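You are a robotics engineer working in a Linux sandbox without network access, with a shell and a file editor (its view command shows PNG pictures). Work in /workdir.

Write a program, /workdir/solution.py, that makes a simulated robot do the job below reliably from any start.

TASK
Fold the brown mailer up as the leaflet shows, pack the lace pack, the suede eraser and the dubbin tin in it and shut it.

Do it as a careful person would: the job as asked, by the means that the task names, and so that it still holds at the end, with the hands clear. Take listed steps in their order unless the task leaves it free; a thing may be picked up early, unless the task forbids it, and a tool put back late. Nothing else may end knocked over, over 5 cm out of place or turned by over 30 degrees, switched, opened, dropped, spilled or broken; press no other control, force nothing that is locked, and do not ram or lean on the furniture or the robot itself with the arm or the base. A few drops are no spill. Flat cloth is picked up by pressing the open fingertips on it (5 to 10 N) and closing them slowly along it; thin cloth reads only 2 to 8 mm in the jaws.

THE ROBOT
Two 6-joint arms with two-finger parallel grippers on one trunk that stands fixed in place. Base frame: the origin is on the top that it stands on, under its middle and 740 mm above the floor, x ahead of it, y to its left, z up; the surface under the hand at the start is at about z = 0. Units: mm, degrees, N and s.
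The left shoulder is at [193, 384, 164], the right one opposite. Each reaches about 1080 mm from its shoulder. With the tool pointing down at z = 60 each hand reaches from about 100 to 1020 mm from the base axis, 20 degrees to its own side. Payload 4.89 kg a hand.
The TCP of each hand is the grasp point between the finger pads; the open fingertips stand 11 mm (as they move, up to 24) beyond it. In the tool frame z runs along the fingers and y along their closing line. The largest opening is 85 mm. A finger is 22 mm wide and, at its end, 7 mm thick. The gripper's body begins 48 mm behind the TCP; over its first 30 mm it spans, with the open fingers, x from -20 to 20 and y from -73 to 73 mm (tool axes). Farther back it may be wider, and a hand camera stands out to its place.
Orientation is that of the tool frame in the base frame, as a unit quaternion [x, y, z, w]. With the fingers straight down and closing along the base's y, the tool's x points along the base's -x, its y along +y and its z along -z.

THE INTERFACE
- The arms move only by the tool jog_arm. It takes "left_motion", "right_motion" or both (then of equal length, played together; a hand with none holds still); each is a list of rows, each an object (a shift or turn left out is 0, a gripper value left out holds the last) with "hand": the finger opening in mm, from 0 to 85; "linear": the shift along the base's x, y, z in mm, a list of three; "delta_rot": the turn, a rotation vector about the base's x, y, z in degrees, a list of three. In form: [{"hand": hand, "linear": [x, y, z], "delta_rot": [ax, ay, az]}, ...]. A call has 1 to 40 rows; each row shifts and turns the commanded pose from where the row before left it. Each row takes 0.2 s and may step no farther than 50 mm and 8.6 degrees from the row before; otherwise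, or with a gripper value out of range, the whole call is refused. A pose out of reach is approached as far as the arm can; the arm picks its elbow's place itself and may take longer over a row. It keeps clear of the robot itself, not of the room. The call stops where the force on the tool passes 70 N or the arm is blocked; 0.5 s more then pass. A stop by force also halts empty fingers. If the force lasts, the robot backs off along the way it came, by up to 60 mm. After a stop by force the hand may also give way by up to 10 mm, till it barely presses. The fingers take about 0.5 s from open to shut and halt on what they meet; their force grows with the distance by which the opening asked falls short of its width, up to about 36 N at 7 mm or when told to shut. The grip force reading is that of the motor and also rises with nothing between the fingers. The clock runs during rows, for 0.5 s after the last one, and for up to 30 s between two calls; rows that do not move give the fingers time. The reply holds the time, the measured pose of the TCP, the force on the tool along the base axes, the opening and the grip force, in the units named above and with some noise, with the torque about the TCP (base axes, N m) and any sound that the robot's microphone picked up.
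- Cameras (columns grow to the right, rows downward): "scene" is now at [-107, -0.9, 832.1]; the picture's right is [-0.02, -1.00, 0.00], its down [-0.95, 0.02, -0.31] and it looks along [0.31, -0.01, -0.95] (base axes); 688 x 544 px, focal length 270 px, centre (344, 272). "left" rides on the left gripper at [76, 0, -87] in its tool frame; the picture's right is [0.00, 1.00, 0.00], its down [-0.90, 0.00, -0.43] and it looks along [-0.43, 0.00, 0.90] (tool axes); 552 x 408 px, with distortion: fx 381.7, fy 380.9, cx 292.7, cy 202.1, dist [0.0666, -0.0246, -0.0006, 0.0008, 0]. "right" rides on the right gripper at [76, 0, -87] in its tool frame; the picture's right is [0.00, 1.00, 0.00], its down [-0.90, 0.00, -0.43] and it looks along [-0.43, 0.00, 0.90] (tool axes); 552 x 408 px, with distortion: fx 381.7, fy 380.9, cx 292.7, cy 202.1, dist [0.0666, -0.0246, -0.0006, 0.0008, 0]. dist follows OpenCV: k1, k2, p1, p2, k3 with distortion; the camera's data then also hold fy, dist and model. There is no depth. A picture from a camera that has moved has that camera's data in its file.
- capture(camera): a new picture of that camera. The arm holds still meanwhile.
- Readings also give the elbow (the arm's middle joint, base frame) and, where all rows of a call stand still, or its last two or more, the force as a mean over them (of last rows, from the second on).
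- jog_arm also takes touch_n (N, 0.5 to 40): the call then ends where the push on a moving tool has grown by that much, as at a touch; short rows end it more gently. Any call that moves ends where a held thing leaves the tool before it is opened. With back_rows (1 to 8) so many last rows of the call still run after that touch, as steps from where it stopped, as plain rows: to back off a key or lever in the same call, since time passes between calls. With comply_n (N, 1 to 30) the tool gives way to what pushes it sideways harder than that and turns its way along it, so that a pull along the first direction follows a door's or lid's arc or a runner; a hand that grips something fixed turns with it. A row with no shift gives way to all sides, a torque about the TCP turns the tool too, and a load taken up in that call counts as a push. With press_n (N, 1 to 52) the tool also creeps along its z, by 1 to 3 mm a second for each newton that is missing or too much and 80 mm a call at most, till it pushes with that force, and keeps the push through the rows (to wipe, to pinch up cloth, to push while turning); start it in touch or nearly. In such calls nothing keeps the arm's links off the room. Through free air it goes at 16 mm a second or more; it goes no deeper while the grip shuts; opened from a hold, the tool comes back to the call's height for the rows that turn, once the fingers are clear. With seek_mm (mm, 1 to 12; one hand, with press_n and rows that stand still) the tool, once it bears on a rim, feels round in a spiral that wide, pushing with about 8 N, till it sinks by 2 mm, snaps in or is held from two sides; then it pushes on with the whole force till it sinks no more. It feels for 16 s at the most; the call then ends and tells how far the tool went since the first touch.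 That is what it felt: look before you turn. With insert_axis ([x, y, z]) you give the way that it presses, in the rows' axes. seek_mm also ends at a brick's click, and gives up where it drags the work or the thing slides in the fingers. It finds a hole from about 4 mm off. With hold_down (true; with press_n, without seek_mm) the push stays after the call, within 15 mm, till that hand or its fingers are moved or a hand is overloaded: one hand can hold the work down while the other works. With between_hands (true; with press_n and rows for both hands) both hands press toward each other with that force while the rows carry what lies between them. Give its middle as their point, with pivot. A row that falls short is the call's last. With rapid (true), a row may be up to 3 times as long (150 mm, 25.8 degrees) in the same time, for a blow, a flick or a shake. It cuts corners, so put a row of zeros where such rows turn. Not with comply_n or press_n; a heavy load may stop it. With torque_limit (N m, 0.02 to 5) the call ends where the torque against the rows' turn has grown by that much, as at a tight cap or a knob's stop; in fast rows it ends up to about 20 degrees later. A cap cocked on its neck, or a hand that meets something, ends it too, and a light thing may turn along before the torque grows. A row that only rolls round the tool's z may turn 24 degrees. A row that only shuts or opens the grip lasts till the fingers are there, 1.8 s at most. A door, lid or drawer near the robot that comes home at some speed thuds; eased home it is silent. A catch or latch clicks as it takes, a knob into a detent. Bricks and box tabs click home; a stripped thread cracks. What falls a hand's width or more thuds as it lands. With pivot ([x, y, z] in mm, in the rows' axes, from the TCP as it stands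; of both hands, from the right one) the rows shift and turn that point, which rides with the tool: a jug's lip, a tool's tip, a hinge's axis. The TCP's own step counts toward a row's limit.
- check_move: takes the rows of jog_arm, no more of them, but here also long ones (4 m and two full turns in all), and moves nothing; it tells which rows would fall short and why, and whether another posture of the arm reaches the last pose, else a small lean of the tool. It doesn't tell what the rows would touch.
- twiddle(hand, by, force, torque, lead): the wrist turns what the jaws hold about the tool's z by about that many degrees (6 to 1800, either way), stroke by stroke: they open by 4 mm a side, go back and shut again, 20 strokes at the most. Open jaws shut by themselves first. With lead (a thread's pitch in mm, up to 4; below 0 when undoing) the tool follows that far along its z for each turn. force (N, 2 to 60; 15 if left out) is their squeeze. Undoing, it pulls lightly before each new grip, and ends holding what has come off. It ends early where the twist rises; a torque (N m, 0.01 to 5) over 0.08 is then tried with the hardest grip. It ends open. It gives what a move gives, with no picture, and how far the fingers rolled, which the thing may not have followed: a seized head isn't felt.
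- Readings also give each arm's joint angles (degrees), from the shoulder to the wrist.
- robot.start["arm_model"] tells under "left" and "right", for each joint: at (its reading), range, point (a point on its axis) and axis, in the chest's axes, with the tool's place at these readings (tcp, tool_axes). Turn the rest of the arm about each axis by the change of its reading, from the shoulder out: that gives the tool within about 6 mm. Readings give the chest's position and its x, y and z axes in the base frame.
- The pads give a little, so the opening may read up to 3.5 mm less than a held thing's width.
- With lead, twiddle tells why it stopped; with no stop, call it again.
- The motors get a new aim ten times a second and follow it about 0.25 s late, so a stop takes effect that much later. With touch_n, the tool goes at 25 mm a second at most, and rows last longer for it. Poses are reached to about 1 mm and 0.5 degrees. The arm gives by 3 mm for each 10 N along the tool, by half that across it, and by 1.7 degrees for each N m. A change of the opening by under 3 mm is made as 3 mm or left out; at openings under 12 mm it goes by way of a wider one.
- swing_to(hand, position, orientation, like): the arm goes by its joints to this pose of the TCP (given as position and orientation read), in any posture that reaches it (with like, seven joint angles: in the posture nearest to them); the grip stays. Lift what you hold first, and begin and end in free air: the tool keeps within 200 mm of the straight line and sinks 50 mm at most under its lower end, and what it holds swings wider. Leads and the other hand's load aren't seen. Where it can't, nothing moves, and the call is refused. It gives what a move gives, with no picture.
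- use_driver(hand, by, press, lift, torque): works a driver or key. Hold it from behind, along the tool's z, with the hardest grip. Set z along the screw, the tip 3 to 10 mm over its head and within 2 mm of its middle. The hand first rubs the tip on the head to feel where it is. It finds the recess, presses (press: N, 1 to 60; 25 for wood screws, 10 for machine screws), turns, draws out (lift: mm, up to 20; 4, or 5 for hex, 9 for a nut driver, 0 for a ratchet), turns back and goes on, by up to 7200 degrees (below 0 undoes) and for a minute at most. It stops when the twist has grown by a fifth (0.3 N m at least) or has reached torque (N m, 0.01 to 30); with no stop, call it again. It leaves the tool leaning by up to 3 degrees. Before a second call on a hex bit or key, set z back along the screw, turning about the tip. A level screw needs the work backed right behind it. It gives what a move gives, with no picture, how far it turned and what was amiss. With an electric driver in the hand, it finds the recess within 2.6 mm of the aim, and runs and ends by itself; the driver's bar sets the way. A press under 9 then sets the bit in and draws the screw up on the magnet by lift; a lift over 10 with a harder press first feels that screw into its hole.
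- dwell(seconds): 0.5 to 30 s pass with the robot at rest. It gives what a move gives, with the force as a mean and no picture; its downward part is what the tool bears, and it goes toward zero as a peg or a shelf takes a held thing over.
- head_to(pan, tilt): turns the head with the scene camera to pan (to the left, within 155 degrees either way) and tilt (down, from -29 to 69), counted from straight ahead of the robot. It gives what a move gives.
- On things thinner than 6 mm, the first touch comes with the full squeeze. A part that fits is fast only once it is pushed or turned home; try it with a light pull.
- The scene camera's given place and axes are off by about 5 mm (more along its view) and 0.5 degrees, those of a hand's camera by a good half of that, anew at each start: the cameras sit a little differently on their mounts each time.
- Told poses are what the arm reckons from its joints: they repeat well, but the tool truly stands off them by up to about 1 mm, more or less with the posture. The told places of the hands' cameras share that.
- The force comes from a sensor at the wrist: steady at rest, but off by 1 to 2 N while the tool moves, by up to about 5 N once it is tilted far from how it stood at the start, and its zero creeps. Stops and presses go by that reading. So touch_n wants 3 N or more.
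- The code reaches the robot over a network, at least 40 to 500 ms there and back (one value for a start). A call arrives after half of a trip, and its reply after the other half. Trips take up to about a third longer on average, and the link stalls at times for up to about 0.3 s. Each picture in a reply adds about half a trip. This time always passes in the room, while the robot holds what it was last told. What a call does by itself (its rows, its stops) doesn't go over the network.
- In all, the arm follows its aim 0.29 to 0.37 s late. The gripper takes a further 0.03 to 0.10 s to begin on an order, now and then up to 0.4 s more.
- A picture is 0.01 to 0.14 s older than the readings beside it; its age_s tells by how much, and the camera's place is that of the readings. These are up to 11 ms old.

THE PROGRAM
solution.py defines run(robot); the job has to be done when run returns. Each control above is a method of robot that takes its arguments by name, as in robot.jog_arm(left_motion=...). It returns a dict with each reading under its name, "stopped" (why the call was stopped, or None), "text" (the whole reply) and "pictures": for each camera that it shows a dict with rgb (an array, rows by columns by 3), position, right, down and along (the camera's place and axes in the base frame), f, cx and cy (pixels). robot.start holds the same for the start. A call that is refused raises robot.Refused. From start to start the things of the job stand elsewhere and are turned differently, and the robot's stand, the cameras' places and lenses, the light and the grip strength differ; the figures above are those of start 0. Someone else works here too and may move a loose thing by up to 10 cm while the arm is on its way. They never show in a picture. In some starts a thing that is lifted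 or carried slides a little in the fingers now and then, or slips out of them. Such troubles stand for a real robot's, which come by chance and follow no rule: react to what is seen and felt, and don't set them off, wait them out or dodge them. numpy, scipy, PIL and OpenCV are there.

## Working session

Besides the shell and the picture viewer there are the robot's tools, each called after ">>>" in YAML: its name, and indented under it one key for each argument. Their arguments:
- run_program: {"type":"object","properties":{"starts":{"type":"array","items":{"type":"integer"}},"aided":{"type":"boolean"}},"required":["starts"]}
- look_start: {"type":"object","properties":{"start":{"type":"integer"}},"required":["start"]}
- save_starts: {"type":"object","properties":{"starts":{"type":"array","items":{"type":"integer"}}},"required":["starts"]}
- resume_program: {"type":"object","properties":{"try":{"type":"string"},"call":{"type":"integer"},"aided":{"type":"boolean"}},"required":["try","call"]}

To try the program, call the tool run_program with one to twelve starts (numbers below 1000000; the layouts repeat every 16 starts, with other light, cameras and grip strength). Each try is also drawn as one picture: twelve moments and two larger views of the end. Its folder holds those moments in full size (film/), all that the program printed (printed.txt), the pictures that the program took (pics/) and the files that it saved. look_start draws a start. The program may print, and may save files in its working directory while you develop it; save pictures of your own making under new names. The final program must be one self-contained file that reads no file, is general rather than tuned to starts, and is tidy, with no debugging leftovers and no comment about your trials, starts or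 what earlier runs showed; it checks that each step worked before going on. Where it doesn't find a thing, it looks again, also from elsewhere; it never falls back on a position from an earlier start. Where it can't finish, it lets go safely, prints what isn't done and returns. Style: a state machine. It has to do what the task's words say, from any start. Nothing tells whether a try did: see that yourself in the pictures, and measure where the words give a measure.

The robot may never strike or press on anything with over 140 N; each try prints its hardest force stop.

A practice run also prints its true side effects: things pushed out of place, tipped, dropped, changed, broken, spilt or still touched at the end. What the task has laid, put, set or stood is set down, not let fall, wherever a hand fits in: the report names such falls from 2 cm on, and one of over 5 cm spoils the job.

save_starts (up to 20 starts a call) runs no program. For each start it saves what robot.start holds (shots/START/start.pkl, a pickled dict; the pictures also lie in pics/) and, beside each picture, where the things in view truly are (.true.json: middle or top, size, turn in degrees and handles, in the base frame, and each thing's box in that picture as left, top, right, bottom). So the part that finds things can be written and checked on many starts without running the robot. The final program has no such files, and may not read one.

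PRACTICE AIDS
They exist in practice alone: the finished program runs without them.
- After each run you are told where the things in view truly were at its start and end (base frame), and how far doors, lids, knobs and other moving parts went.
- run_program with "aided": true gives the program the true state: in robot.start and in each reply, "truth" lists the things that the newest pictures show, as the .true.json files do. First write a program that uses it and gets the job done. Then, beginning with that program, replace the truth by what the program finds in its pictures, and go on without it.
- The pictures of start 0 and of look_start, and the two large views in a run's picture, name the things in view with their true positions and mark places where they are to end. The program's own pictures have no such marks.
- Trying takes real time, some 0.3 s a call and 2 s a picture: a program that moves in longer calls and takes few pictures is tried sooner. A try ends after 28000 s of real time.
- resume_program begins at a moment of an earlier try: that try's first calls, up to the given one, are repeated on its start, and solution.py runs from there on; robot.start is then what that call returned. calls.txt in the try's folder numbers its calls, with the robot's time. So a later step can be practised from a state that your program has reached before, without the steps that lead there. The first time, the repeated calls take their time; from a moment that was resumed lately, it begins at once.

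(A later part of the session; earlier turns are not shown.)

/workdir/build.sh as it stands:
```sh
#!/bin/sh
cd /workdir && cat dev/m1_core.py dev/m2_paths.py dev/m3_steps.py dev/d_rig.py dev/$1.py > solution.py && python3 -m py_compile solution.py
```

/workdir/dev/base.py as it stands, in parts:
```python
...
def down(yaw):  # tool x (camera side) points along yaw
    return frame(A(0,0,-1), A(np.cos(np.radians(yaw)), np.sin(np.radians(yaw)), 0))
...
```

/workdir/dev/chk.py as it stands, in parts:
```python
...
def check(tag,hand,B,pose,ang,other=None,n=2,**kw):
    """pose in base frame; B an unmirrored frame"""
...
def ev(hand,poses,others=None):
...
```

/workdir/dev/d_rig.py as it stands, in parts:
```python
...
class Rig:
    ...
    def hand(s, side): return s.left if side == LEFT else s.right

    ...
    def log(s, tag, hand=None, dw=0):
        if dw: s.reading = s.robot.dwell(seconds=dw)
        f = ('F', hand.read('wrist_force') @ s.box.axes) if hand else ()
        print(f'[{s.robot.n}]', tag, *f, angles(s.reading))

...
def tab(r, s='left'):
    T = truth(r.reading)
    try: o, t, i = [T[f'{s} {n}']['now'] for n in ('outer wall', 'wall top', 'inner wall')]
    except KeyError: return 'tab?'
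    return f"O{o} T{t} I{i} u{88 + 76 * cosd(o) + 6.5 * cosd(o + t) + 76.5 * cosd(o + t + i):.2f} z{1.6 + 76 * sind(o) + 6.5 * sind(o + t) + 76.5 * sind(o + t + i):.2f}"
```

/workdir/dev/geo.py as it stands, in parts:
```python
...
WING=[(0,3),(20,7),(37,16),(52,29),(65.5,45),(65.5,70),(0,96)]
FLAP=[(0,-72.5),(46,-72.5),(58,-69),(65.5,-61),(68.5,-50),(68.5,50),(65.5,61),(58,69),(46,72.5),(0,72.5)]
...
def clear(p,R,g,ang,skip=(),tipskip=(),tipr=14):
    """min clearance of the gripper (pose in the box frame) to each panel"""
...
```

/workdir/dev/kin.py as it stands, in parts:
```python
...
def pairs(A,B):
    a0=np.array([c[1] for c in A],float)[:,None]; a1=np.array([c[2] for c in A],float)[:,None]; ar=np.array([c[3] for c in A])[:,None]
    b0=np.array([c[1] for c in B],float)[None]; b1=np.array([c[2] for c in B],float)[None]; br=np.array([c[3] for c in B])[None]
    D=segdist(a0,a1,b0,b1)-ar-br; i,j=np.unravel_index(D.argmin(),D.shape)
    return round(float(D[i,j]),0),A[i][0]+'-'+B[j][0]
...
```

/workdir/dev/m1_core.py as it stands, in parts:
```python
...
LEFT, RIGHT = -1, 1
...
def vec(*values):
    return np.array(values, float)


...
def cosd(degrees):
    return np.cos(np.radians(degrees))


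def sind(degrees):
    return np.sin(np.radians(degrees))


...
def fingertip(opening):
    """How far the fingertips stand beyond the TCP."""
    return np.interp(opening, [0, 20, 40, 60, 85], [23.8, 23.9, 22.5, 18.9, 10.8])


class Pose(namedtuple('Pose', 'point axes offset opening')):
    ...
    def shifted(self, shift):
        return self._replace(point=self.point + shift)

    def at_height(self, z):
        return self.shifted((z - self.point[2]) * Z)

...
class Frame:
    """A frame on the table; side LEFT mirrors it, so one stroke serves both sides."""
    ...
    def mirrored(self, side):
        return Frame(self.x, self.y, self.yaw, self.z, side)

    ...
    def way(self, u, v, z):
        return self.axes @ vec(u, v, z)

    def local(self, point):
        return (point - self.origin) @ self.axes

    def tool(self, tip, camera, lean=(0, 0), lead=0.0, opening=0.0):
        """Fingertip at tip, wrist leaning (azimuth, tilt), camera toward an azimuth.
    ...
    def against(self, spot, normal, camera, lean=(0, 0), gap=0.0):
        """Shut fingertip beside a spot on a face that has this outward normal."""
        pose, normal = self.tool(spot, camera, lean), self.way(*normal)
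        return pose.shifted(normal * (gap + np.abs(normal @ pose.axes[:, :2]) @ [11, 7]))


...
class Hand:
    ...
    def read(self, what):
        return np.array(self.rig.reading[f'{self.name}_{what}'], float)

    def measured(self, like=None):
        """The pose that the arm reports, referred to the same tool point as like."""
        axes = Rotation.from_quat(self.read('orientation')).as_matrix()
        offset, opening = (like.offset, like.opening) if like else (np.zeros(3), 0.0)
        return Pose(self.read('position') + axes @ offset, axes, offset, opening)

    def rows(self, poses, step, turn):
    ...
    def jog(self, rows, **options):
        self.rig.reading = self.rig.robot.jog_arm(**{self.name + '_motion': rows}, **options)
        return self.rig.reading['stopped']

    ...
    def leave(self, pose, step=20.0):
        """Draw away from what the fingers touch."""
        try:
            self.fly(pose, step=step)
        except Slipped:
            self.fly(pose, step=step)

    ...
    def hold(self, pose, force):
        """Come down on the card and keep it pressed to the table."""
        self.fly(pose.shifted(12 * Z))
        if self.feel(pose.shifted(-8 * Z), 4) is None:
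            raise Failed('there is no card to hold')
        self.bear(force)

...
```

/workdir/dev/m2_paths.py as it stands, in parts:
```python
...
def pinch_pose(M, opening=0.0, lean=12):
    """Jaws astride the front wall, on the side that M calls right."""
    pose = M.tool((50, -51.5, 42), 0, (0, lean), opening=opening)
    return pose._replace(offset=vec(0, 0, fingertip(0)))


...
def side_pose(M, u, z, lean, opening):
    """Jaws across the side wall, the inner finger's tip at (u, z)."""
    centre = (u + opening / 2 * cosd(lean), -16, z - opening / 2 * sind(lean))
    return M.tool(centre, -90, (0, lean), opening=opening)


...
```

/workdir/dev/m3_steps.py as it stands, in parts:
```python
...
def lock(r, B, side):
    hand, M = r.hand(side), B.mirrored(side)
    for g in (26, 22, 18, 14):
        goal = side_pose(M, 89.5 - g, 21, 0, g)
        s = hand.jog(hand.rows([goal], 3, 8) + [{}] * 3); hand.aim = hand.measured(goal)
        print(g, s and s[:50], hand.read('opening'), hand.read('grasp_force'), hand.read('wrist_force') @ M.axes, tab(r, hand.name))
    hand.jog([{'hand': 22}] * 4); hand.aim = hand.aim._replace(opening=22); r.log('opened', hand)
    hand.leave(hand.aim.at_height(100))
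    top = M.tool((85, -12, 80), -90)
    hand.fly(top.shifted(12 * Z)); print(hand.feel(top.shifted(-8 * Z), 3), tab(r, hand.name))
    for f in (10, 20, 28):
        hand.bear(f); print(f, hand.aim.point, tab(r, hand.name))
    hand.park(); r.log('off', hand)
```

>>> resume_program:
  try: "037_start0"
  call: 213
  aided: true

```text
start 0: the program ran to its end; ended at 558 s after 57 calls; force stops 0; side effects: none; picture: runs/039_start0/film.png
truly, at the start (base frame, mm): brown mailer middle [152.0, -126.0, 2.0], turned -92.0 degrees; lace pack middle [188.0, 274.0, 12.0], turned -89.0 degrees; brown mailer inside top [156.0, -126.0, 3.0], turned -92.0 degrees; suede eraser middle [132.0, 271.0, 12.0], turned -84.0 degrees; dubbin tin middle [64.0, 267.0, 13.0], turned -87.0 degrees; mailer leaflet middle [542.0, -4.0, 133.0], turned -85.0 degrees; brown mailer left lid wing middle [332.0, -29.0, 2.0], turned to 0.0 degrees (shut 90.0, open 0.0); brown mailer left back ear middle [244.0, -22.0, 2.0], turned to 0.0 degrees (shut 90.0, open 0.0); orange t-shirt middle [351.0, 300.0, 30.0], its own corners (two of the hem, then the upper outer ends) [[274.0, 321.0, 2.0], [340.0, 271.0, 4.0], [339.0, 214.0, 1.0], [296.0, 389.0, 1.0]], the middle of its top edge [450.0, 275.0, 9.0], 18% lying open; brown mailer tuck flap middle [412.0, -137.0, 2.0], turned to -0.0 degrees (shut 90.0, open 0.0); brown mailer lid middle [329.0, -133.0, 2.0], turned to -0.0 degrees (shut 90.0, open 0.0); brown mailer left inner wall middle [161.0, 81.0, 2.0], turned to 0.0 degrees (shut 90.0, open 0.0); brown mailer left wall top middle [159.0, 41.0, 2.0], turned to 0.0 degrees (shut 90.0, open 0.0); brown mailer left outer wall middle [158.0, 0.0, 2.0], turned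 to -0.0 degrees (shut 90.0, open 0.0); brown mailer back wall middle [241.0, -129.0, 2.0], turned to -0.0 degrees (shut 90.0, open 0.0); door middle [664.0, 950.0, 259.0], turned to 0.0 degrees (shut 0.0, open 100.0)
truly, at the end (base frame, mm): brown mailer middle [291.0, 10.0, 2.0], turned -85.0 degrees; lace pack middle [188.0, 274.0, 12.0], turned -89.0 degrees; brown mailer inside top [295.0, 10.0, 3.0], turned -85.0 degrees; suede eraser middle [132.0, 271.0, 12.0], turned -84.0 degrees; dubbin tin middle [64.0, 267.0, 13.0], turned -87.0 degrees; brown mailer left lid wing middle [383.0, 123.0, 115.0], turned to -0.0 degrees (shut 90.0, open 0.0); brown mailer tuck flap middle [425.0, 22.0, 193.0], turned to 1.2 degrees (shut 90.0, open 0.0); brown mailer left inner wall middle [281.0, 120.0, 77.0], turned to 56.1 degrees (shut 90.0, open 0.0); brown mailer left wall top middle [278.0, 152.0, 56.0], turned to 52.6 degrees (shut 90.0, open 0.0); orange t-shirt middle [351.0, 300.0, 30.0], its own corners (two of the hem, then the upper outer ends) [[274.0, 321.0, 2.0], [340.0, 271.0, 4.0], [339.0, 214.0, 1.0], [296.0, 389.0, 1.0]], the middle of its top edge [450.0, 275.0, 9.0], 18% lying open; brown mailer lid middle [392.0, 19.0, 116.0], turned to 0.3 degrees (shut 90.0, open 0.0); brown mailer left outer wall middle [281.0, 125.0, 27.0], turned to 42.9 degrees (shut 90.0, open 0.0); brown mailer left front ear middle [252.0, 93.0, 39.0], turned to 87.6 degrees (shut 90.0, open 0.0); brown mailer right lid wing middle [401.0, -85.0, 115.0], turned to -0.0 degrees (shut 90.0, open 0.0); yellow t-shirt middle [317.0, -507.0, 30.0], its own corners (two of the hem, then the upper outer ends) [[283.0, -579.0, 2.0], [343.0, -523.0, 4.0], [399.0, -533.0, 1.0],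 [220.0, -545.0, 1.0]], the middle of its top edge [359.0, -414.0, 9.0], 18% lying open; brown mailer right wall top middle [303.0, -126.0, 62.0], turned to 48.6 degrees (shut 90.0, open 0.0)
truly, parts that move: brown mailer left lid wing turns from 90 (shut) to 0 (open) degrees: 0 at the start, 0 to 0 on the way, -0 at the end; brown mailer left back ear turns from 90 (shut) to 0 (open) degrees: 0 at the start, 0 to 89.5 on the way, 66.7 at the end; brown mailer tuck flap turns from 90 (shut) to 0 (open) degrees: -0 at the start, -0 to 4 on the way, 1.2 at the end; brown mailer lid turns from 90 (shut) to 0 (open) degrees: -0 at the start, -0 to 2.4 on the way, 0.3 at the end; brown mailer left inner wall turns from 90 (shut) to 0 (open) degrees: 0 at the start, 0 to 100.3 on the way, 56.1 at the end; brown mailer left wall top turns from 90 (shut) to 0 (open) degrees: 0 at the start, 0 to 97.9 on the way, 52.6 at the end; brown mailer left outer wall turns from 90 (shut) to 0 (open) degrees: -0 at the start, -0 to 90 on the way, 42.9 at the end; brown mailer back wall turns from 90 (shut) to 0 (open) degrees: -0 at the start, -0 to 86 on the way, 66 at the end
5.0, 2.0] y-93.0 t0 | BW=86 FW=86 LBE=82 LFE=88 LIW=56 L=1 RBE=66 RFE=88 TF=3
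[16] side M[285.0, -75.0, 2.0] y-93.0 t0 | BW=86 FW=86 LBE=82 LFE=88 LIW=56 L=1 RBE=66 RFE=88 TF=3
[20] free M[285.0, -74.0, 2.0] y-93.0 t0 | LIW=56 LWT=52 L=1 RBE=66 TF=1
[23] ('pinched', array(3.)) F [ 0.8 -0.4  0.2] M[285.0, -74.0, 2.0] y-93.0 t0 | BW=79 FW=90 LBE=74 LFE=88 LIW=56 LOW=43 LWT=53 L=1 RBE=66 RFE=88
[24] slid F [ 1.3 -0.4  0.2] M[291.0, 10.0, 2.0] y-85.0 t0 | BW=78 FW=90 LBE=73 LFE=88 LIW=56 LOW=43 LWT=53 L=1 RBE=66 RFE=88
[26] S3 M[291.0, 10.0, 2.0] y-85.0 t0 | BW=78 FW=90 LBE=73 LFE=88 LIW=56 LOW=43 LWT=53 L=1 RBE=66 RFE=88
[27] roll 30 F [-0.3 -0.7  1.1] M[292.0, -2.0, 48.0] y-85.0 t30 | BW=77 FW=90 LBE=72 LFE=88 LIW=56 LOW=43 LWT=53 L=1 RBE=66 RFE=88
[28] rolled F [-1.2 -0.5  0.6] M[294.0, -33.0, 80.0] y-84.0 t60 | BW=70 FW=89 LBE=67 LFE=88 LIW=56 LOW=43 LWT=53 L=1 RFE=88 ROW=58
[31] rolled back F [ 1.1 -0.5  0.2] M[291.0, 10.0, 2.0] y-85.0 t0 | BW=71 FW=90 LBE=67 LFE=88 LIW=56 LOW=43 LWT=53 RBE=66 RFE=88 ROW=25
[33] rolled M[291.0, 10.0, 2.0] y-85.0 t0 | BW=71 FW=90 LBE=67 LFE=88 LIW=56 LOW=43 LWT=53 RBE=66 RFE=88
[35] (118, 122, 35, 85) F [ 1.  -0.2 -0.8] M[291.0, 10.0, 2.0] y-85.0 t0 | FW=90 LBE=67 LFE=88 LIW=56 LOW=43 LWT=53 RBE=82 RFE=88 RIW=5 ROW=76 RWT=6
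[36] (34, 80, 35, 68) F [-0.2  0.5  0.4] M[291.0, 10.0, 2.0] y-85.0 t0 | FW=90 LBE=67 LFE=88 LIW=56 LOW=43 LWT=53 RBE=90 RFE=90 RIW=11 ROW=90 RWT=77
[37] (59, 21, 0, 32) F [-1.4  0.9  1.1] M[291.0, 10.0, 2.0] y-85.0 t0 | FW=90 LBE=67 LFE=88 LIW=56 LOW=43 LWT=53 RBE=89 RFE=90 RIW=62 ROW=90 RWT=96
26 None 26.3 1.5 [-0.9  0.5  1. ] O89.7 T95.2 I67.6 u58.92 z4.08
22 None 24.1 7.2 [ 0.6  1.5 -0.2] O89.2 T89.8 I75.6 u62.25 z3.95
18 None 21.1 12.4 [-1.3  0.6  1.2] O89.2 T83.2 I84.9 u65.80 z3.82
14 None 15.5 6.0 [-0.5  0.4  3.6] O89.5 T72.5 I101.1 u73.29 z3.66
[42] opened F [-0.4  0.8 -0.9] M[291.0, 10.0, 2.0] y-85.0 t0 | FW=90 LBE=67 LFE=88 LIW=56 LOW=43 LWT=53 RBE=89 RFE=89 RIW=101 ROW=90 RWT=73
[285.1 -74.8  81.3] O49.5 T55.5 I60.2 u61.71 z85.21
10 [285.  -74.4  80.2] O50.0 T50.3 I65.8 u61.43 z84.59
20 [285.1 -73.6  79.3] O51.1 T41.1 I75.5 u60.73 z83.54
28 [285.3 -73.3  79. ] O51.8 T36.1 I80.7 u60.25 z82.94
[52] off F [-0.6  0.4  0. ] M[291.0, 10.0, 2.0] y-85.0 t0 | BW=66 FW=90 LBE=67 LFE=88 LIW=56 LOW=43 LWT=53 RFE=88 RIW=58
[53] side M[291.0, 10.0, 2.0] y-85.0 t0 | BW=66 FW=90 LBE=67 LFE=88 LIW=56 LOW=43 LWT=53 RFE=88 RIW=58
[57] free M[291.0, 10.0, 2.0] y-85.0 t0 | LBE=67 LFE=88 LIW=56 LOW=43 LWT=53 TF=1
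```

```bash
cd /workdir; head -24 runs/039_start0/printed.txt | cut -c1-200
```

```text
26 stopped in row 5 (left hand): the held thing left  25.5 5.1 [ 0.8 -0.   1.5] O90.0 T91.6 I72.1 u60.03 z3.99
22 None 24.1 7.7 [ 0.3 -0.2 -1. ] O89.4 T88.5 I77.1 u62.50 z3.94
18 None 19.6 6.7 [-0.1 -0.5 -0.7] O89.2 T78.8 I91.3 u68.50 z3.77
14 None 15.9 8.6 [-0.3 -0.1  0.3] O89.5 T73.1 I100.3 u73.01 z3.63
[6] opened F [ 0.4 -0.8 -0.2] M[281.0, -75.0, 2.0] y-93.0 t0 | BW=85 FW=86 LBE=89 LFE=89 LIW=100 LOW=90 LWT=73 L=1 TF=4
[287.8  10.   79.6] O47.7 T57.0 I60.6 u63.50 z83.51
10 [288.    9.4  78.7] O47.9 T57.0 I60.8 u63.15 z83.17
20 [287.8   9.   78. ] O48.5 T54.5 I63.6 u62.48 z82.58
28 [287.9   8.5  77.6] O49.0 T52.4 I65.9 u61.95 z82.15
[15] off F [ 0.5 -0.7  0. ] M[285.0, -75.0, 2.0] y-93.0 t0 | BW=86 FW=86 LBE=82 LFE=88 LIW=56 L=1 RBE=66 RFE=88 TF=3
[16] side M[285.0, -75.0, 2.0] y-93.0 t0 | BW=86 FW=86 LBE=82 LFE=88 LIW=56 L=1 RBE=66 RFE=88 TF=3
[20] free M[285.0, -74.0, 2.0] y-93.0 t0 | LIW=56 LWT=52 L=1 RBE=66 TF=1
[23] ('pinched', array(3.)) F [ 0.8 -0.4  0.2] M[285.0, -74.0, 2.0] y-93.0 t0 | BW=79 FW=90 LBE=74 LFE=88 LIW=56 LOW=43 LWT=53 L=1 RBE=66 RFE=88
[24] slid F [ 1.3 -0.4  0.2] M[291.0, 10.0, 2.0] y-85.0 t0 | BW=78 FW=90 LBE=73 LFE=88 LIW=56 LOW=43 LWT=53 L=1 RBE=66 RFE=88
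[26] S3 M[291.0, 10.0, 2.0] y-85.0 t0 | BW=78 FW=90 LBE=73 LFE=88 LIW=56 LOW=43 LWT=53 L=1 RBE=66 RFE=88
[27] roll 30 F [-0.3 -0.7  1.1] M[292.0, -2.0, 48.0] y-85.0 t30 | BW=77 FW=90 LBE=72 LFE=88 LIW=56 LOW=43 LWT=53 L=1 RBE=66 RFE=88
[28] rolled F [-1.2 -0.5  0.6] M[294.0, -33.0, 80.0] y-84.0 t60 | BW=70 FW=89 LBE=67 LFE=88 LIW=56 LOW=43 LWT=53 L=1 RFE=88 ROW=58
[31] rolled back F [ 1.1 -0.5  0.2] M[291.0, 10.0, 2.0] y-85.0 t0 | BW=71 FW=90 LBE=67 LFE=88 LIW=56 LOW=43 LWT=53 RBE=66 RFE=88 ROW=25
[33] rolled M[291.0, 10.0, 2.0] y-85.0 t0 | BW=71 FW=90 LBE=67 LFE=88 LIW=56 LOW=43 LWT=53 RBE=66 RFE=88
[35] (118, 122, 35, 85) F [ 1.  -0.2 -0.8] M[291.0, 10.0, 2.0] y-85.0 t0 | FW=90 LBE=67 LFE=88 LIW=56 LOW=43 LWT=53 RBE=82 RFE=88 RIW=5 ROW=76 RWT=6
[36] (34, 80, 35, 68) F [-0.2  0.5  0.4] M[291.0, 10.0, 2.0] y-85.0 t0 | FW=90 LBE=67 LFE=88 LIW=56 LOW=43 LWT=53 RBE=90 RFE=90 RIW=11 ROW=90 RWT=77
[37] (59, 21, 0, 32) F [-1.4  0.9  1.1] M[291.0, 10.0, 2.0] y-85.0 t0 | FW=90 LBE=67 LFE=88 LIW=56 LOW=43 LWT=53 RBE=89 RFE=90 RIW=62 ROW=90 RWT=96
26 None 26.3 1.5 [-0.9  0.5  1. ] O89.7 T95.2 I67.6 u58.92 z4.08
22 None 24.1 7.2 [ 0.6  1.5 -0.2] O89.2 T89.8 I75.6 u62.25 z3.95
```

```bash
cd /workdir; python3 - <<'E'
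s=open('dev/m3_steps.py').read()
s=s.replace('''    for g in (26, 22, 18, 14):
        goal = side_pose(M, 89.5 - g, 21, 0, g)
        s = hand.jog(hand.rows([goal], 3, 8) + [{}] * 3); hand.aim = hand.measured(goal)
        print(g, s and s[:50], hand.read('opening'), hand.read('grasp_force'), hand.read('wrist_force') @ M.axes, tab(r, hand.name))
    hand.jog([{'hand': 22}] * 4); hand.aim = hand.aim._replace(opening=22); r.log('opened', hand)
''','''    for g in (25, 19, 14, 11, 10, 9, 8, 7):
        goal = side_pose(M, 89.5 - (max(g + 1, 9.5) + g) / 2, 21, 0, g)
        s = hand.jog([dict(row, hand=g) for row in hand.rows([goal], 3, 8)] + [{}] * 3); hand.aim = hand.measured(goal)
        print(g, s and s[:50], hand.read('opening'), hand.read('grasp_force'), hand.read('wrist_force') @ M.axes, tab(r, hand.name))
    hand.jog([{'hand': 22}] * 4); hand.aim = hand.aim._replace(opening=22); print('opened', tab(r, hand.name))
''')
s=s.replace("hand.leave(hand.aim.at_height(100))\n","hand.leave(hand.aim.at_height(100)); print('left', tab(r, hand.name))\n")
open('dev/m3_steps.py','w').write(s)
E
./build.sh e12
```

```text
(no output)
```

>>> resume_program:
  try: "037_start0"
  call: 213
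  aided: true

```text
start 0: the program ran to its end; ended at 570 s after 64 calls; force stops 0; side effects: none; picture: runs/040_start0/film.png
truly, at the start (base frame, mm): brown mailer middle [152.0, -126.0, 2.0], turned -92.0 degrees; lace pack middle [188.0, 274.0, 12.0], turned -89.0 degrees; brown mailer inside top [156.0, -126.0, 3.0], turned -92.0 degrees; suede eraser middle [132.0, 271.0, 12.0], turned -84.0 degrees; dubbin tin middle [64.0, 267.0, 13.0], turned -87.0 degrees; mailer leaflet middle [542.0, -4.0, 133.0], turned -85.0 degrees; brown mailer left lid wing middle [332.0, -29.0, 2.0], turned to 0.0 degrees (shut 90.0, open 0.0); brown mailer left back ear middle [244.0, -22.0, 2.0], turned to 0.0 degrees (shut 90.0, open 0.0); orange t-shirt middle [351.0, 300.0, 30.0], its own corners (two of the hem, then the upper outer ends) [[274.0, 321.0, 2.0], [340.0, 271.0, 4.0], [339.0, 214.0, 1.0], [296.0, 389.0, 1.0]], the middle of its top edge [450.0, 275.0, 9.0], 18% lying open; brown mailer tuck flap middle [412.0, -137.0, 2.0], turned to -0.0 degrees (shut 90.0, open 0.0); brown mailer lid middle [329.0, -133.0, 2.0], turned to -0.0 degrees (shut 90.0, open 0.0); brown mailer left inner wall middle [161.0, 81.0, 2.0], turned to 0.0 degrees (shut 90.0, open 0.0); brown mailer left wall top middle [159.0, 41.0, 2.0], turned to 0.0 degrees (shut 90.0, open 0.0); brown mailer left outer wall middle [158.0, 0.0, 2.0], turned to -0.0 degrees (shut 90.0, open 0.0); brown mailer back wall middle [241.0, -129.0, 2.0], turned to -0.0 degrees (shut 90.0, open 0.0); door middle [664.0, 950.0, 259.0], turned to 0.0 degrees (shut 0.0, open 100.0)
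truly, at the end (base frame, mm): brown mailer middle [291.0, 10.0, 2.0], turned -85.0 degrees; lace pack middle [188.0, 274.0, 12.0], turned -89.0 degrees; brown mailer inside top [295.0, 11.0, 3.0], turned -85.0 degrees; suede eraser middle [132.0, 271.0, 12.0], turned -84.0 degrees; dubbin tin middle [64.0, 267.0, 13.0], turned -87.0 degrees; brown mailer left lid wing middle [335.0, 119.0, 125.0], turned to -0.0 degrees (shut 90.0, open 0.0); brown mailer tuck flap middle [344.0, 15.0, 210.0], turned to 1.2 degrees (shut 90.0, open 0.0); brown mailer left wall top middle [284.0, 95.0, 77.0], turned to 90.1 degrees (shut 90.0, open 0.0); orange t-shirt middle [351.0, 300.0, 30.0], its own corners (two of the hem, then the upper outer ends) [[274.0, 321.0, 2.0], [340.0, 271.0, 4.0], [339.0, 214.0, 1.0], [296.0, 389.0, 1.0]], the middle of its top edge [450.0, 275.0, 9.0], 18% lying open; brown mailer lid middle [344.0, 15.0, 126.0], turned to -0.0 degrees (shut 90.0, open 0.0); brown mailer right lid wing middle [353.0, -89.0, 125.0], turned to 0.0 degrees (shut 90.0, open 0.0); brown mailer left outer wall middle [283.0, 98.0, 39.0], turned to 89.6 degrees (shut 90.0, open 0.0); brown mailer left inner wall middle [284.0, 91.0, 40.0], turned to 89.3 degrees (shut 90.0, open 0.0); brown mailer left front ear middle [255.0, 93.0, 38.0], turned to 89.5 degrees (shut 90.0, open 0.0); yellow t-shirt middle [317.0, -507.0, 30.0], its own corners (two of the hem, then the upper outer ends) [[283.0, -579.0, 2.0], [343.0, -523.0, 4.0], [399.0, -533.0, 1.0], [220.0, -545.0, 1.0]], the middle of its top edge [359.0, -414.0, 9.0], 18% lying open; brown mailer back wall middle [343.0, 15.0, 39.0], turned to 89.3 degrees (shut 90.0, open 0.0)
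truly, parts that move: brown mailer left lid wing turns from 90 (shut) to 0 (open) degrees: 0 at the start, 0 to 0 on the way, -0 at the end; brown mailer left back ear turns from 90 (shut) to 0 (open) degrees: 0 at the start, 0 to 90 on the way, 89.4 at the end; brown mailer tuck flap turns from 90 (shut) to 0 (open) degrees: -0 at the start, -0 to 3.9 on the way, 1.2 at the end; brown mailer lid turns from 90 (shut) to 0 (open) degrees: -0 at the start, -0 to 2.4 on the way, -0 at the end; brown mailer left inner wall turns from 90 (shut) to 0 (open) degrees: 0 at the start, 0 to 110 on the way, 89.3 at the end; brown mailer left wall top turns from 90 (shut) to 0 (open) degrees: 0 at the start, 0 to 97.9 on the way, 90.1 at the end; brown mailer left outer wall turns from 90 (shut) to 0 (open) degrees: -0 at the start, -0 to 90.3 on the way, 89.6 at the end; brown mailer back wall turns from 90 (shut) to 0 (open) degrees: -0 at the start, -0 to 89.3 on the way, 89.3 at the end
ched', array(3.)) F [ 0.4 -0.2  0.4] M[289.0, -75.0, 2.0] y-93.0 t0 | BW=88 FW=89 LBE=89 LFE=90 LIW=86 LOW=90 LWT=94 RBE=66 RFE=88
[28] slid F [ 0.8 -0.5  0.5] M[291.0, 10.0, 2.0] y-85.0 t0 | BW=88 FW=90 LBE=89 LFE=90 LIW=86 LOW=90 LWT=94 RBE=66 RFE=88 TF=1
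[30] S3 M[291.0, 10.0, 2.0] y-85.0 t0 | BW=88 FW=90 LBE=89 LFE=90 LIW=86 LOW=90 LWT=94 RBE=66 RFE=88 TF=1
[31] roll 30 F [-0.8 -0.8  2.7] M[292.0, -3.0, 50.0] y-85.0 t29 | BW=84 FW=90 LBE=89 LFE=90 LIW=88 LOW=90 LWT=92 RBE=69 RFE=88 ROW=25
[32] rolled F [-1.1 -0.5  0.4] M[295.0, -34.0, 80.0] y-85.0 t60 | BW=87 FW=90 LBE=89 LFE=90 LIW=89 LOW=90 LWT=90 RBE=85 RFE=88 ROW=58
[35] rolled back F [ 1.  -0.7 -0.6] M[291.0, 9.0, 2.0] y-85.0 t0 | BW=88 FW=90 LBE=89 LFE=90 LIW=89 LOW=90 LWT=90 RBE=78 RFE=88 TF=1
[37] rolled M[291.0, 9.0, 2.0] y-85.0 t0 | BW=88 FW=90 LBE=89 LFE=90 LIW=89 LOW=90 LWT=90 RBE=78 RFE=88 TF=1
[39] (118, 122, 35, 85) F [ 0.4  0.4 -1.1] M[291.0, 10.0, 2.0] y-85.0 t0 | FW=90 LBE=89 LFE=90 LIW=89 LOW=90 LWT=90 RFE=88 RIW=5 ROW=76 RWT=6
[40] (34, 80, 35, 68) F [-0.4  0.5  0.6] M[291.0, 10.0, 2.0] y-85.0 t0 | FW=90 LBE=89 LFE=90 LIW=89 LOW=90 LWT=90 RBE=90 RFE=90 RIW=11 ROW=90 RWT=77
[41] (59, 21, 0, 32) F [-2.   0.4  1.7] M[291.0, 10.0, 2.0] y-85.0 t0 | FW=90 LBE=89 LFE=90 LIW=89 LOW=90 LWT=90 RBE=90 RFE=90 RIW=59 ROW=90 RWT=99
25 None 26.6 5.3 [0.4 1.7 0.5] O89.5 T98.1 I64.2 u58.33 z4.06
19 None 22.6 12.2 [1.4 0.3 5.3] O89.2 T86.3 I80.5 u64.07 z3.87
14 None 16.6 12.0 [-0.8  1.1  4.5] O89.4 T74.9 I97.3 u71.36 z3.68
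11 stopped in row 4 (right hand): the held thing left 10.7 1.5 [1.5 1.1 0.4] O89.9 T69.5 I109.2 u80.18 z3.41
10 None 10.7 0.3 [ 0.9  1.5 -0.3] O89.9 T69.4 I109.2 u80.05 z3.42
9 None 9.2 11.3 [ 0.9  0.4 -0.1] O90.0 T70.5 I109.6 u82.01 z3.27
8 None 9.6 6.3 [1.6 1.7 0.3] O89.8 T77.6 I102.7 u82.06 z2.52
7 None 9.6 9.3 [1.2 2.6 2.6] O90.0 T77.4 I102.8 u81.92 z2.52
opened O89.7 T77.8 I101.6 u80.85 z2.52
left O89.7 T77.9 I101.5 u80.85 z2.50
   TEXT ['heard: click']
[285.4 -76.   79. ] O89.7 T80.9 I98.5 u80.78 z2.17
10 [285.3 -75.3  78. ] O89.9 T85.0 I94.5 u80.86 z1.68
20 [285.5 -74.8  77.3] O90.2 T93.3 I86.2 u80.85 z0.70
28 [285.6 -74.7  77.2] O90.3 T94.2 I85.2 u80.72 z0.59
[59] off F [ 0.2  0.5 -0.4] M[291.0, 10.0, 2.0] y-85.0 t0 | BW=89 FW=90 LBE=89 LFE=90 LIW=89 LOW=90 LWT=90 RFE=90 RIW=85 RWT=94
[60] side M[291.0, 10.0, 2.0] y-85.0 t0 | BW=89 FW=90 LBE=89 LFE=90 LIW=89 LOW=90 LWT=90 RFE=90 RIW=85 RWT=94
[64] free M[291.0, 10.0, 2.0] y-85.0 t0 | LBE=89 LFE=90 LIW=89 LOW=90 LWT=90 TF=1
```

```bash
cd /workdir; head -20 runs/040_start0/printed.txt | cut -c1-160
```

```text
25 stopped in row 5 (left hand): the held thing left  25.5 1.0 [ 0.1 -0.2  0.4] O89.7 T91.1 I73.2 u60.81 z3.97
19 None 19.6 4.5 [ 0.4  0.2 -1.2] O89.2 T78.8 I91.2 u68.37 z3.80
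14 None 15.2 4.1 [-0.3 -0.2  0. ] O89.5 T71.9 I102.3 u74.11 z3.63
11 stopped in row 4 (left hand): the held thing left  11.1 0.6 [ 0.2 -0.4 -0.3] O89.8 T69.5 I108.6 u79.38 z3.45
10 None 9.6 7.9 [-0.6 -0.4 -0.2] O89.9 T70.2 I109.9 u82.02 z3.31
9 None 9.6 3.9 [-0.3 -0.4  0.1] O89.9 T70.1 I110.0 u82.02 z3.32
8 None 9.6 3.9 [ 0.6 -0.6  0.1] O89.9 T70.3 I109.7 u81.88 z3.30
7 None 9.2 21.9 [-0.1  0.2  0.3] O90.0 T70.8 I109.3 u82.00 z3.24
opened O89.8 T74.1 I105.2 u80.82 z2.91
left O89.8 T74.5 I104.8 u80.81 z2.87
   TEXT ['heard: click']
[287.5   9.9  78.7] O89.7 T80.5 I98.9 u80.79 z2.21
10 [287.6   9.9  78. ] O89.7 T84.8 I94.6 u80.73 z1.73
20 [287.6   8.6  77.1] O90.3 T93.1 I86.3 u80.71 z0.71
28 [287.8   8.5  77. ] O90.3 T94.2 I85.2 u80.72 z0.59
[19] off F [ 0.1 -0.6  0.1] M[288.0, -75.0, 2.0] y-93.0 t0 | BW=88 FW=88 LBE=89 LIW=85 LWT=94 RBE=66 RFE=88 TF=2
[20] side M[288.0, -75.0, 2.0] y-93.0 t0 | BW=88 FW=88 LBE=89 LIW=85 LWT=94 RBE=66 RFE=88 TF=2
[24] free M[288.0, -75.0, 2.0] y-93.0 t0 | LWT=94 RBE=66 RFE=88 TF=1
[27] ('pinched', array(3.)) F [ 0.4 -0.2  0.4] M[289.0, -75.0, 2.0] y-93.0 t0 | BW=88 FW=89 LBE=89 LFE=90 LIW=86 LOW=90 LWT=94 RBE=66 RFE=88
[28] slid F [ 0.8 -0.5  0.5] M[291.0, 10.0, 2.0] y-85.0 t0 | BW=88 FW=90 LBE=89 LFE=90 LIW=86 LOW=90 LWT=94 RBE=66 RFE=88 TF=1
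```

```bash
cd /workdir
cd dev; cat > t12.py <<'E'
from chk import *
import itertools
BOX=dict(B=90,F=90,LBE=90,RBE=90,LFE=90,RFE=90,LO=90,LT=90,LI=90,RO=90,RT=90,RI=90)
def wing_pose(M,a,cam,lean,d=40,z=125):
    return M.against((77.5+d*cosd(a)+1.6*sind(a),51.5-d*sind(a)+1.6*cosd(a),z),(sind(a),cosd(a),0),cam,lean)
if __name__=='__main__':
  B=Frame(320,0,-70); hold=pinch_pose(B.mirrored(LEFT)); h=kin.arm('left',hold.tcp,hold.axes,0)[1]
  for a in (-15,30,60,90,120,140,160):
    res=[]
    for cam,az,tilt in itertools.product((0,-30,-60,-90),(20,0,-30,-60,-90),(10,20,30,40)):
        p=wing_pose(B,a,cam,(az,tilt))
        c=geo.clear(B.local(p.tcp),B.axes.T@p.axes,0,dict(BOX,RW=a),tipskip=('RW',),tipr=38)[0]
        r=kin.arm('right',p.tcp,p.axes,0)
        if r and c[0]>1.5: res.append((c[0],cam,az,tilt,round(r[0][2]),kin.pairs(r[1],h)[0]))
    res.sort(key=lambda q:(q[3],-q[0])); print(a,[tuple(int(x) for x in q) for q in res if q[5]>15][:22])
E
python3 t12.py
```

```text
-15 [(4, -30, 20, 10, 114, 130), (3, -30, 0, 10, 117, 127), (2, 0, 20, 10, 114, 149), (2, -90, 20, 10, 114, 140), (2, 0, 0, 10, 117, 147), (8, -60, 20, 20, 113, 142), (8, -30, 20, 20, 113, 145), (7, 0, 20, 20, 114, 162), (7, -90, 20, 20, 113, 155), (6, 0, 0, 20, 120, 159), (6, -30, 0, 20, 119, 140), (6, -60, 0, 20, 119, 137), (6, -90, 0, 20, 119, 150), (3, 0, -30, 20, 127, 151), (2, -60, -30, 20, 127, 122), (2, -30, -30, 20, 127, 128), (2, -90, -30, 20, 127, 136), (6, -30, 20, 30, 112, 161), (6, -60, 20, 30, 113, 159), (6, -90, 20, 30, 113, 169), (6, 0, 20, 30, 113, 171), (6, 0, -30, 30, 133, 159)]
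30 [(5, 0, 0, 10, 121, 143), (4, 0, 20, 10, 119, 144), (4, -60, 20, 10, 119, 112), (4, -60, 0, 10, 121, 111), (4, 0, -30, 10, 125, 138), (3, -30, 0, 10, 122, 117), (3, -30, -30, 10, 125, 112), (3, -60, -30, 10, 125, 104), (2, -30, 20, 10, 119, 118), (2, 0, -60, 10, 127, 128), (2, -30, -60, 10, 127, 105), (10, -60, 20, 20, 118, 130), (10, -90, 20, 20, 118, 139), (10, 0, 20, 20, 118, 155), (9, -90, 0, 20, 124, 135), (9, -60, 0, 20, 124, 126), (9, 0, 0, 20, 124, 154), (8, -30, 0, 20, 124, 131), (8, -30, 20, 20, 119, 134), (7, 0, -30, 20, 131, 148), (7, -60, -30, 20, 131, 114), (7, -90, -30, 20, 131, 123)]
60 [(6, 0, 0, 10, 124, 130), (5, 0, -30, 10, 127, 123), (5, -30, -30, 10, 127, 102), (5, 0, 20, 10, 121, 131), (4, -30, 0, 10, 124, 106), (4, -90, 0, 10, 124, 101), (4, -90, -30, 10, 127, 95), (4, -30, -60, 10, 129, 96), (4, -30, 20, 10, 121, 107), (4, 0, -60, 10, 129, 112), (3, -60, -30, 10, 127, 84), (3, -60, -60, 10, 129, 76), (3, -90, 20, 10, 121, 103), (3, -90, -60, 10, 129, 87), (2, -30, -90, 10, 128, 88), (2, -60, 0, 10, 124, 90), (2, -60, -90, 10, 128, 68), (11, 0, 0, 20, 126, 139), (11, 0, 20, 20, 121, 140), (10, -90, 0, 20, 126, 116), (9, 0, -30, 20, 133, 134), (9, -30, 0, 20, 126, 120)]
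90 [(6, -30, -30, 10, 128, 85), (5, -30, -60, 10, 129, 79), (5, -60, -60, 10, 129, 61), (4, -60, -30, 10, 127, 69), (4, -60, -90, 10, 128, 53), (4, -30, -90, 10, 128, 72), (3, 0, -60, 10, 129, 92), (3, -90, -60, 10, 129, 62), (3, -90, -90, 10, 128, 54), (3, 0, -30, 10, 127, 102), (2, -90, -30, 10, 127, 71), (1, -30, 0, 10, 124, 89), (11, -30, -30, 20, 134, 96), (10, -30, 0, 20, 127, 102), (9, -30, -60, 20, 137, 85), (9, -60, -30, 20, 134, 79), (9, -60, -60, 20, 137, 65), (9, 0, -60, 20, 137, 94), (8, -90, -60, 20, 137, 64), (8, 0, -30, 20, 134, 112), (7, -60, -90, 20, 135, 50), (7, -30, 20, 20, 122, 104)]
120 [(3, -30, -90, 10, 127, 49), (3, -60, -90, 10, 127, 33), (3, -30, -60, 10, 128, 56), (2, -90, -90, 10, 127, 40), (1, -90, 0, 10, 123, 64), (11, -60, -60, 20, 136, 45), (10, -60, -30, 20, 133, 60), (9, -60, -90, 20, 134, 29), (9, 0, -90, 20, 134, 57), (9, -90, -60, 20, 136, 49), (9, -90, -90, 20, 134, 31), (9, -30, -90, 20, 133, 47), (8, -30, -60, 20, 136, 62), (7, -90, -30, 20, 133, 66), (5, 0, -60, 20, 136, 77), (5, -30, -30, 20, 133, 73), (3, 0, -30, 20, 133, 92), (2, 0, 0, 20, 127, 97), (2, -90, 0, 20, 127, 77), (1, -60, 0, 20, 127, 71), (15, -60, -60, 30, 143, 49), (15, -60, -30, 30, 140, 70)]
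140 [(10, -90, -90, 20, 132, 24), (10, -90, -60, 20, 134, 41), (9, -60, -60, 20, 134, 32), (9, -60, -90, 20, 132, 16), (7, -30, -60, 20, 134, 49), (6, -90, -30, 20, 132, 59), (4, 0, -90, 20, 132, 50), (3, -30, -90, 20, 132, 35), (3, -60, -30, 20, 132, 49), (2, -30, -30, 20, 132, 61), (2, -90, 0, 20, 125, 71), (15, -60, -60, 30, 142, 35), (15, -90, -60, 30, 142, 42), (14, 0, -90, 30, 138, 39), (14, -30, -90, 30, 138, 34), (14, 0, -60, 30, 142, 68), (13, -30, -60, 30, 142, 54), (12, -60, -30, 30, 138, 58), (10, -90, -30, 30, 138, 67), (7, -30, -30, 30, 138, 70), (4, -60, 0, 30, 128, 75), (2, -90, 0, 30, 129, 82)]
160 [(8, -90, -90, 20, 130, 26), (2, -90, -60, 20, 132, 40), (2, -60, -60, 20, 132, 25), (14, -90, -60, 30, 140, 38), (10, -30, -90, 30, 136, 22), (9, 0, -90, 30, 136, 35), (9, -60, -60, 30, 140, 26), (7, -90, -30, 30, 137, 64), (5, -30, -60, 30, 140, 43), (4, -60, -30, 30, 137, 51), (1, -30, -30, 30, 137, 60), (16, 0, -90, 40, 141, 23), (14, -30, -90, 40, 141, 25), (14, -30, -60, 40, 147, 47), (13, -90, -60, 40, 147, 38), (12, 0, -60, 40, 146, 60), (11, -60, -60, 40, 147, 28), (10, -90, -30, 40, 143, 71), (9, -60, -30, 40, 143, 59), (4, -30, -30, 40, 143, 67)]
```

```bash
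cd /workdir
cat >> dev/m2_paths.py <<'E'


def wing_pose(M, angle):
    spot = (77.5 + 40 * cosd(angle) + 1.6 * sind(angle), 51.5 - 40 * sind(angle) + 1.6 * cosd(angle), 125)
    lean = np.interp(angle, [40, 100], [10, -55]), np.interp(angle, [100, 150], [20, 30])
    return M.against(spot, (sind(angle), cosd(angle), 0), -90, lean)


def on_lid(lid, flap, along, out):
    """(v, z) of a point along the flap from its crease (below 0: along the lid), out from its outside."""
    angle = lid + flap * (along > 0)
    return (vec(51.5, 77.1) + 99.5 * vec(-sind(lid), cosd(lid)) + along * vec(-sind(angle), cosd(angle))
            + (out + 1.6) * vec(cosd(angle), sind(angle)))


def crease_pose(M, lid, flap, opening=0.0):
    """Jaws on the tuck flap, pointing at its crease."""
    pose = M.tool((30, *on_lid(lid, flap, 30, -1.6)), 0, (-90, lid + flap), opening=opening)
    return pose._replace(offset=vec(0, 0, fingertip(0)))


def jaws_across(M, tip, finger, lean, opening):
    """Jaws across the lid with the front (-1) or the rear (1) finger's tip at (v, z); lean is backward."""
    v, z = tip - finger * opening / 2 * vec(cosd(lean), -sind(lean))
    return M.tool((20, v, z), 0, (90, lean), opening=opening)


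def tuck_pose(M, lid):
    """Jaws astride the corner of lid and flap, folding the flap by 120 degrees."""
    return jaws_across(M, on_lid(lid, 120, 36, 0), -1, 30 - lid, 38.8)


def side_hold_pose(M):
    return M.tool((92.3, 10, 78), 0, (0, 25))
E
cd dev; cat > t13.py <<'E'
from chk import *
from t12 import BOX
for y in (100,0,-100,-200,-300):
    xs=[]
    for l in geo.LEAF:
        o,d,e=l[0],l[1],l[2]; t=np.clip((y-o[1])/e[1],-210,210); p=o+t*e
        if abs(p[1]-y)<30: xs.append(round(p[0]))
    print(y,sorted(xs)[:4])
def station(P,side):
    B=Frame(*P); M=B.mirrored(side); O=B.mirrored(-side)
    w,h=('right','left') if side==RIGHT else ('left','right')
    hold=pinch_pose(O).shifted(O.way(-8,0,0)); sh=side_hold_pose(O)
    print(P,w[0],'HOLD',ev(h,[hold,sh]),'| WING',ev(w,[wing_pose(M,a) for a in (-25,60,100,150)],hold),'| FLAP',ev(w,[crease_pose(M,-6,f) for f in (6,40,70,90)],hold),'|',ev(w,[crease_pose(M,-6,110)],hold),'| TUCK',ev(w,[tuck_pose(M,a) for a in (5,30,62)],sh))
for P in ((330,-50,-90),(340,-60,-90),(330,-60,-100),(330,-20,-80),(330,-90,-100),(350,-80,-90)): station(P,RIGHT)
for P in ((330,-50,-90),(330,50,-90),(330,-20,-90)): station(P,LEFT)
B=Frame(330,-60,-90)
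for a in (-25,20,60,80,100,130,150,160): check(a,'right',B,wing_pose(B,a),dict(BOX,RW=a),tipskip=('RW',),tipr=38)
for f in (6,50,90,110): check(f,'right',B,crease_pose(B,-6,f),dict(BOX,RW=82,LW=82,lid=-6,flap=f),skip=('flap',)); check(f,'left',B,pinch_pose(B.mirrored(LEFT)).shifted(B.way(8,0,0)),dict(BOX,RW=82,LW=82,lid=-6,flap=f),skip=('F',))
for a in (5,30,50,62,66): check(a,'right',B,tuck_pose(B,a),dict(BOX,RW=85,LW=85,lid=a,flap=120),n=3); check(a,'left',B,side_hold_pose(B.mirrored(LEFT)),dict(BOX,RW=85,LW=85,lid=a,flap=120),skip=('LO','LT','LI','LBE','LFE'))
E
sed -i 's/^def wing_pose/def wing_pose_old/' t12.py; python3 t13.py
```

```text
100 [421, 436, 456, 460]
0 [432, 436, 445, 463]
-100 [436, 446, 454, 459]
-200 [436, 445, 450, 460]
-300 [423, 436, 444, 462]
(330, -50, -90) r HOLD el138 s79 lf99 p149 | WING el147 s80 lf81 p181 o38 | FLAP el143 s-12 lf149 p45 o14 | el123 s-46 lf141 p33 o6 | TUCK el141 s58 lf94 p143 o62
(340, -60, -90) r HOLD el136 s79 lf91 p159 | WING el147 s80 lf73 p181 o38 | FLAP el144 s-9 lf141 p58 o14 | el125 s-42 lf134 p46 o6 | TUCK el142 s60 lf85 p153 o62
(330, -60, -100) r HOLD el132 s79 lf81 p161 | WING el148 s80 lf98 p179 o38 | FLAP el140 s-23 lf153 p25 o14 | el116 s-63 lf134 p7 o6 | TUCK el138 s54 lf97 p135 o62
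(330, -20, -80) r HOLD el144 s80 lf118 p141 | WING el143 s80 lf67 p181 o38 | FLAP el142 s7 lf146 p56 o14 | el126 s-23 lf139 p47 o6 | TUCK el140 s67 lf90 p143 o62
(330, -90, -100) r HOLD el129 s79 lf84 p161 | WING el151 s80 lf98 p183 o38 | FLAP el145 s-21 lf153 p48 o14 | el122 s-62 lf136 p30 o6 | TUCK el142 s54 lf97 p150 o62
(350, -80, -90) r HOLD el133 s79 lf85 p170 | WING el148 s81 lf65 p182 o38 | FLAP el146 s-6 lf133 p79 o14 | el128 s-37 lf129 p68 o6 | TUCK el144 s63 lf77 p168 o62
(330, -50, -90) l HOLD el145 s79 lf111 p178 | WING el135 s80 lf71 p161 o43 | FLAP el128 s-12 lf148 p-11 o4 | el105 s-43 lf131 p-6 o13 | TUCK el126 s54 lf92 p101 o62
(330, 50, -90) l HOLD el138 s79 lf111 p149 | WING el147 s80 lf77 p181 o43 | FLAP el143 s-12 lf137 p45 o4 | el123 s-46 lf132 p33 o13 | TUCK el141 s58 lf81 p143 o62
(330, -20, -90) l HOLD el143 s79 lf111 p165 | WING el139 s80 lf70 p165 o43 | FLAP el133 s-12 lf145 p-2 o4 | el111 s-45 lf127 p-9 o13 | TUCK el131 s55 lf89 p111 o62
-25 r el129 q6 70 q7 3 self(80.0, 'w3-fa') post181.0 leaf81 low278 [(6.0, 'RW', 'link'), (17.2, 'flap', 'link')] 
20 r el133 q6 70 q7 2 self(81.0, 'w3-fa') post182.0 leaf106 low278 [(9.6, 'RW', 'link'), (16.8, 'flap', 'link')] 
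60 r el141 q6 71 q7 7 self(81.0, 'w3-fa') post181.0 leaf129 low278 [(10.4, 'RW', 'link'), (16.5, 'flap', 'link')] 
80 r el144 q6 76 q7 16 self(82.0, 'w3-fa') post181.0 leaf138 low278 [(8.2, 'RW', 'link'), (26.0, 'lid', 'link')] 
100 r el144 q6 86 q7 24 self(84.0, 'w3-fa') post187.0 leaf141 low278 [(8.4, 'RW', 'link'), (26.0, 'flap', 'lamp')] 
130 r el147 q6 85 q7 28 self(84.0, 'w3-fa') post190.0 leaf140 low270 [(12.5, 'RW', 'link'), (26.2, 'flap', 'lamp')] 
150 r el148 q6 85 q7 31 self(84.0, 'w3-fa') post191.0 leaf134 low256 [(14.6, 'RW', 'link'), (19.5, 'lid', 'fin')] 
160 r el147 q6 85 q7 31 self(84.0, 'w3-fa') post192.0 leaf130 low256 [(13.5, 'RW', 'link'), (14.1, 'lid', 'fin')] 
6 r el111 q6 90 q7 -62 self(85.0, 'w3-fa') post195.0 leaf149 low372 [(29.9, 'lid', 'fin'), (48.4, 'RW', 'fin')] 
6 l el130 q6 81 q7 -47 self(83.0, 'w3-fa') post149.0 leaf140 low203 [(0.3, 'LW', 'palm'), (10.3, 'LI', 'link')] 
50 r el138 q6 120 q7 -53 self(46.0, 'cam-fa') post168.0 leaf166 low283 [(28.8, 'lid', 'fin'), (45.4, 'RW', 'fin')] 
50 l el130 q6 81 q7 -47 self(83.0, 'w3-fa') post149.0 leaf140 low203 [(0.3, 'LW', 'palm'), (10.3, 'LI', 'link')] 
90 r el139 q6 149 q7 -80 self(-11.0, 'cam-fa') post54.0 leaf161 low49 [(28.4, 'lid', 'fin'), (36.5, 'RW', 'link')] 
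90 l el130 q6 81 q7 -47 self(83.0, 'w3-fa') post149.0 leaf140 low203 [(0.3, 'LW', 'palm'), (10.3, 'LI', 'link')] 
110 r el125 q6 146 q7 -112 self(-46.0, 'body-fa') post41.0 leaf142 low-44 [(14.0, 'F', 'link'), (24.2, 'lid', 'fin')] 
110 l el130 q6 81 q7 -47 self(83.0, 'w3-fa') post149.0 leaf140 low203 [(0.3, 'LW', 'palm'), (2.0, 'flap', 'palm')] 
5 r el105 q6 80 q7 -67 self(83.0, 'w3-fa') post191.0 leaf94 low294 [(0.1, 'flap', 'fin'), (0.1, 'lid', 'fin'), (42.0, 'RW', 'link')] 
5 l el137 q6 67 q7 -63 self(79.0, 'w3-fa') post190.0 leaf99 low225 [(2.9, 'LW', 'fin'), (19.6, 'lid', 'link')] 
30 r el123 q6 90 q7 -57 self(85.0, 'w3-fa') post202.0 leaf139 low297 [(0.1, 'flap', 'fin'), (0.1, 'lid', 'fin'), (42.0, 'RW', 'link')] 
30 l el137 q6 67 q7 -63 self(79.0, 'w3-fa') post190.0 leaf99 low225 [(-0.2, 'LW', 'fin'), (13.2, 'lid', 'link')] 
50 r el136 q6 104 q7 -48 self(80.0, 'cam-fa') post174.0 leaf149 low265 [(0.1, 'flap', 'fin'), (0.1, 'lid', 'fin'), (28.4, 'F', 'fin')] 
50 l el137 q6 67 q7 -63 self(79.0, 'w3-fa') post190.0 leaf99 low225 [(0.9, 'LW', 'fin'), (12.6, 'lid', 'fin')] 
62 r el142 q6 114 q7 -45 self(59.0, 'cam-fa') post148.0 leaf149 low232 [(0.1, 'flap', 'fin'), (0.1, 'lid', 'fin'), (9.9, 'F', 'fin')] 
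62 l el137 q6 67 q7 -63 self(79.0, 'w3-fa') post190.0 leaf99 low225 [(1.7, 'LW', 'fin'), (8.8, 'lid', 'fin')] 
66 r el144 q6 118 q7 -44 self(51.0, 'cam-fa') post136.0 leaf149 low218 [(0.1, 'flap', 'fin'), (0.1, 'lid', 'fin'), (2.8, 'F', 'fin')] 
66 l el137 q6 67 q7 -63 self(79.0, 'w3-fa') post190.0 leaf99 low225 [(1.9, 'LW', 'fin'), (7.7, 'lid', 'fin')] 
```

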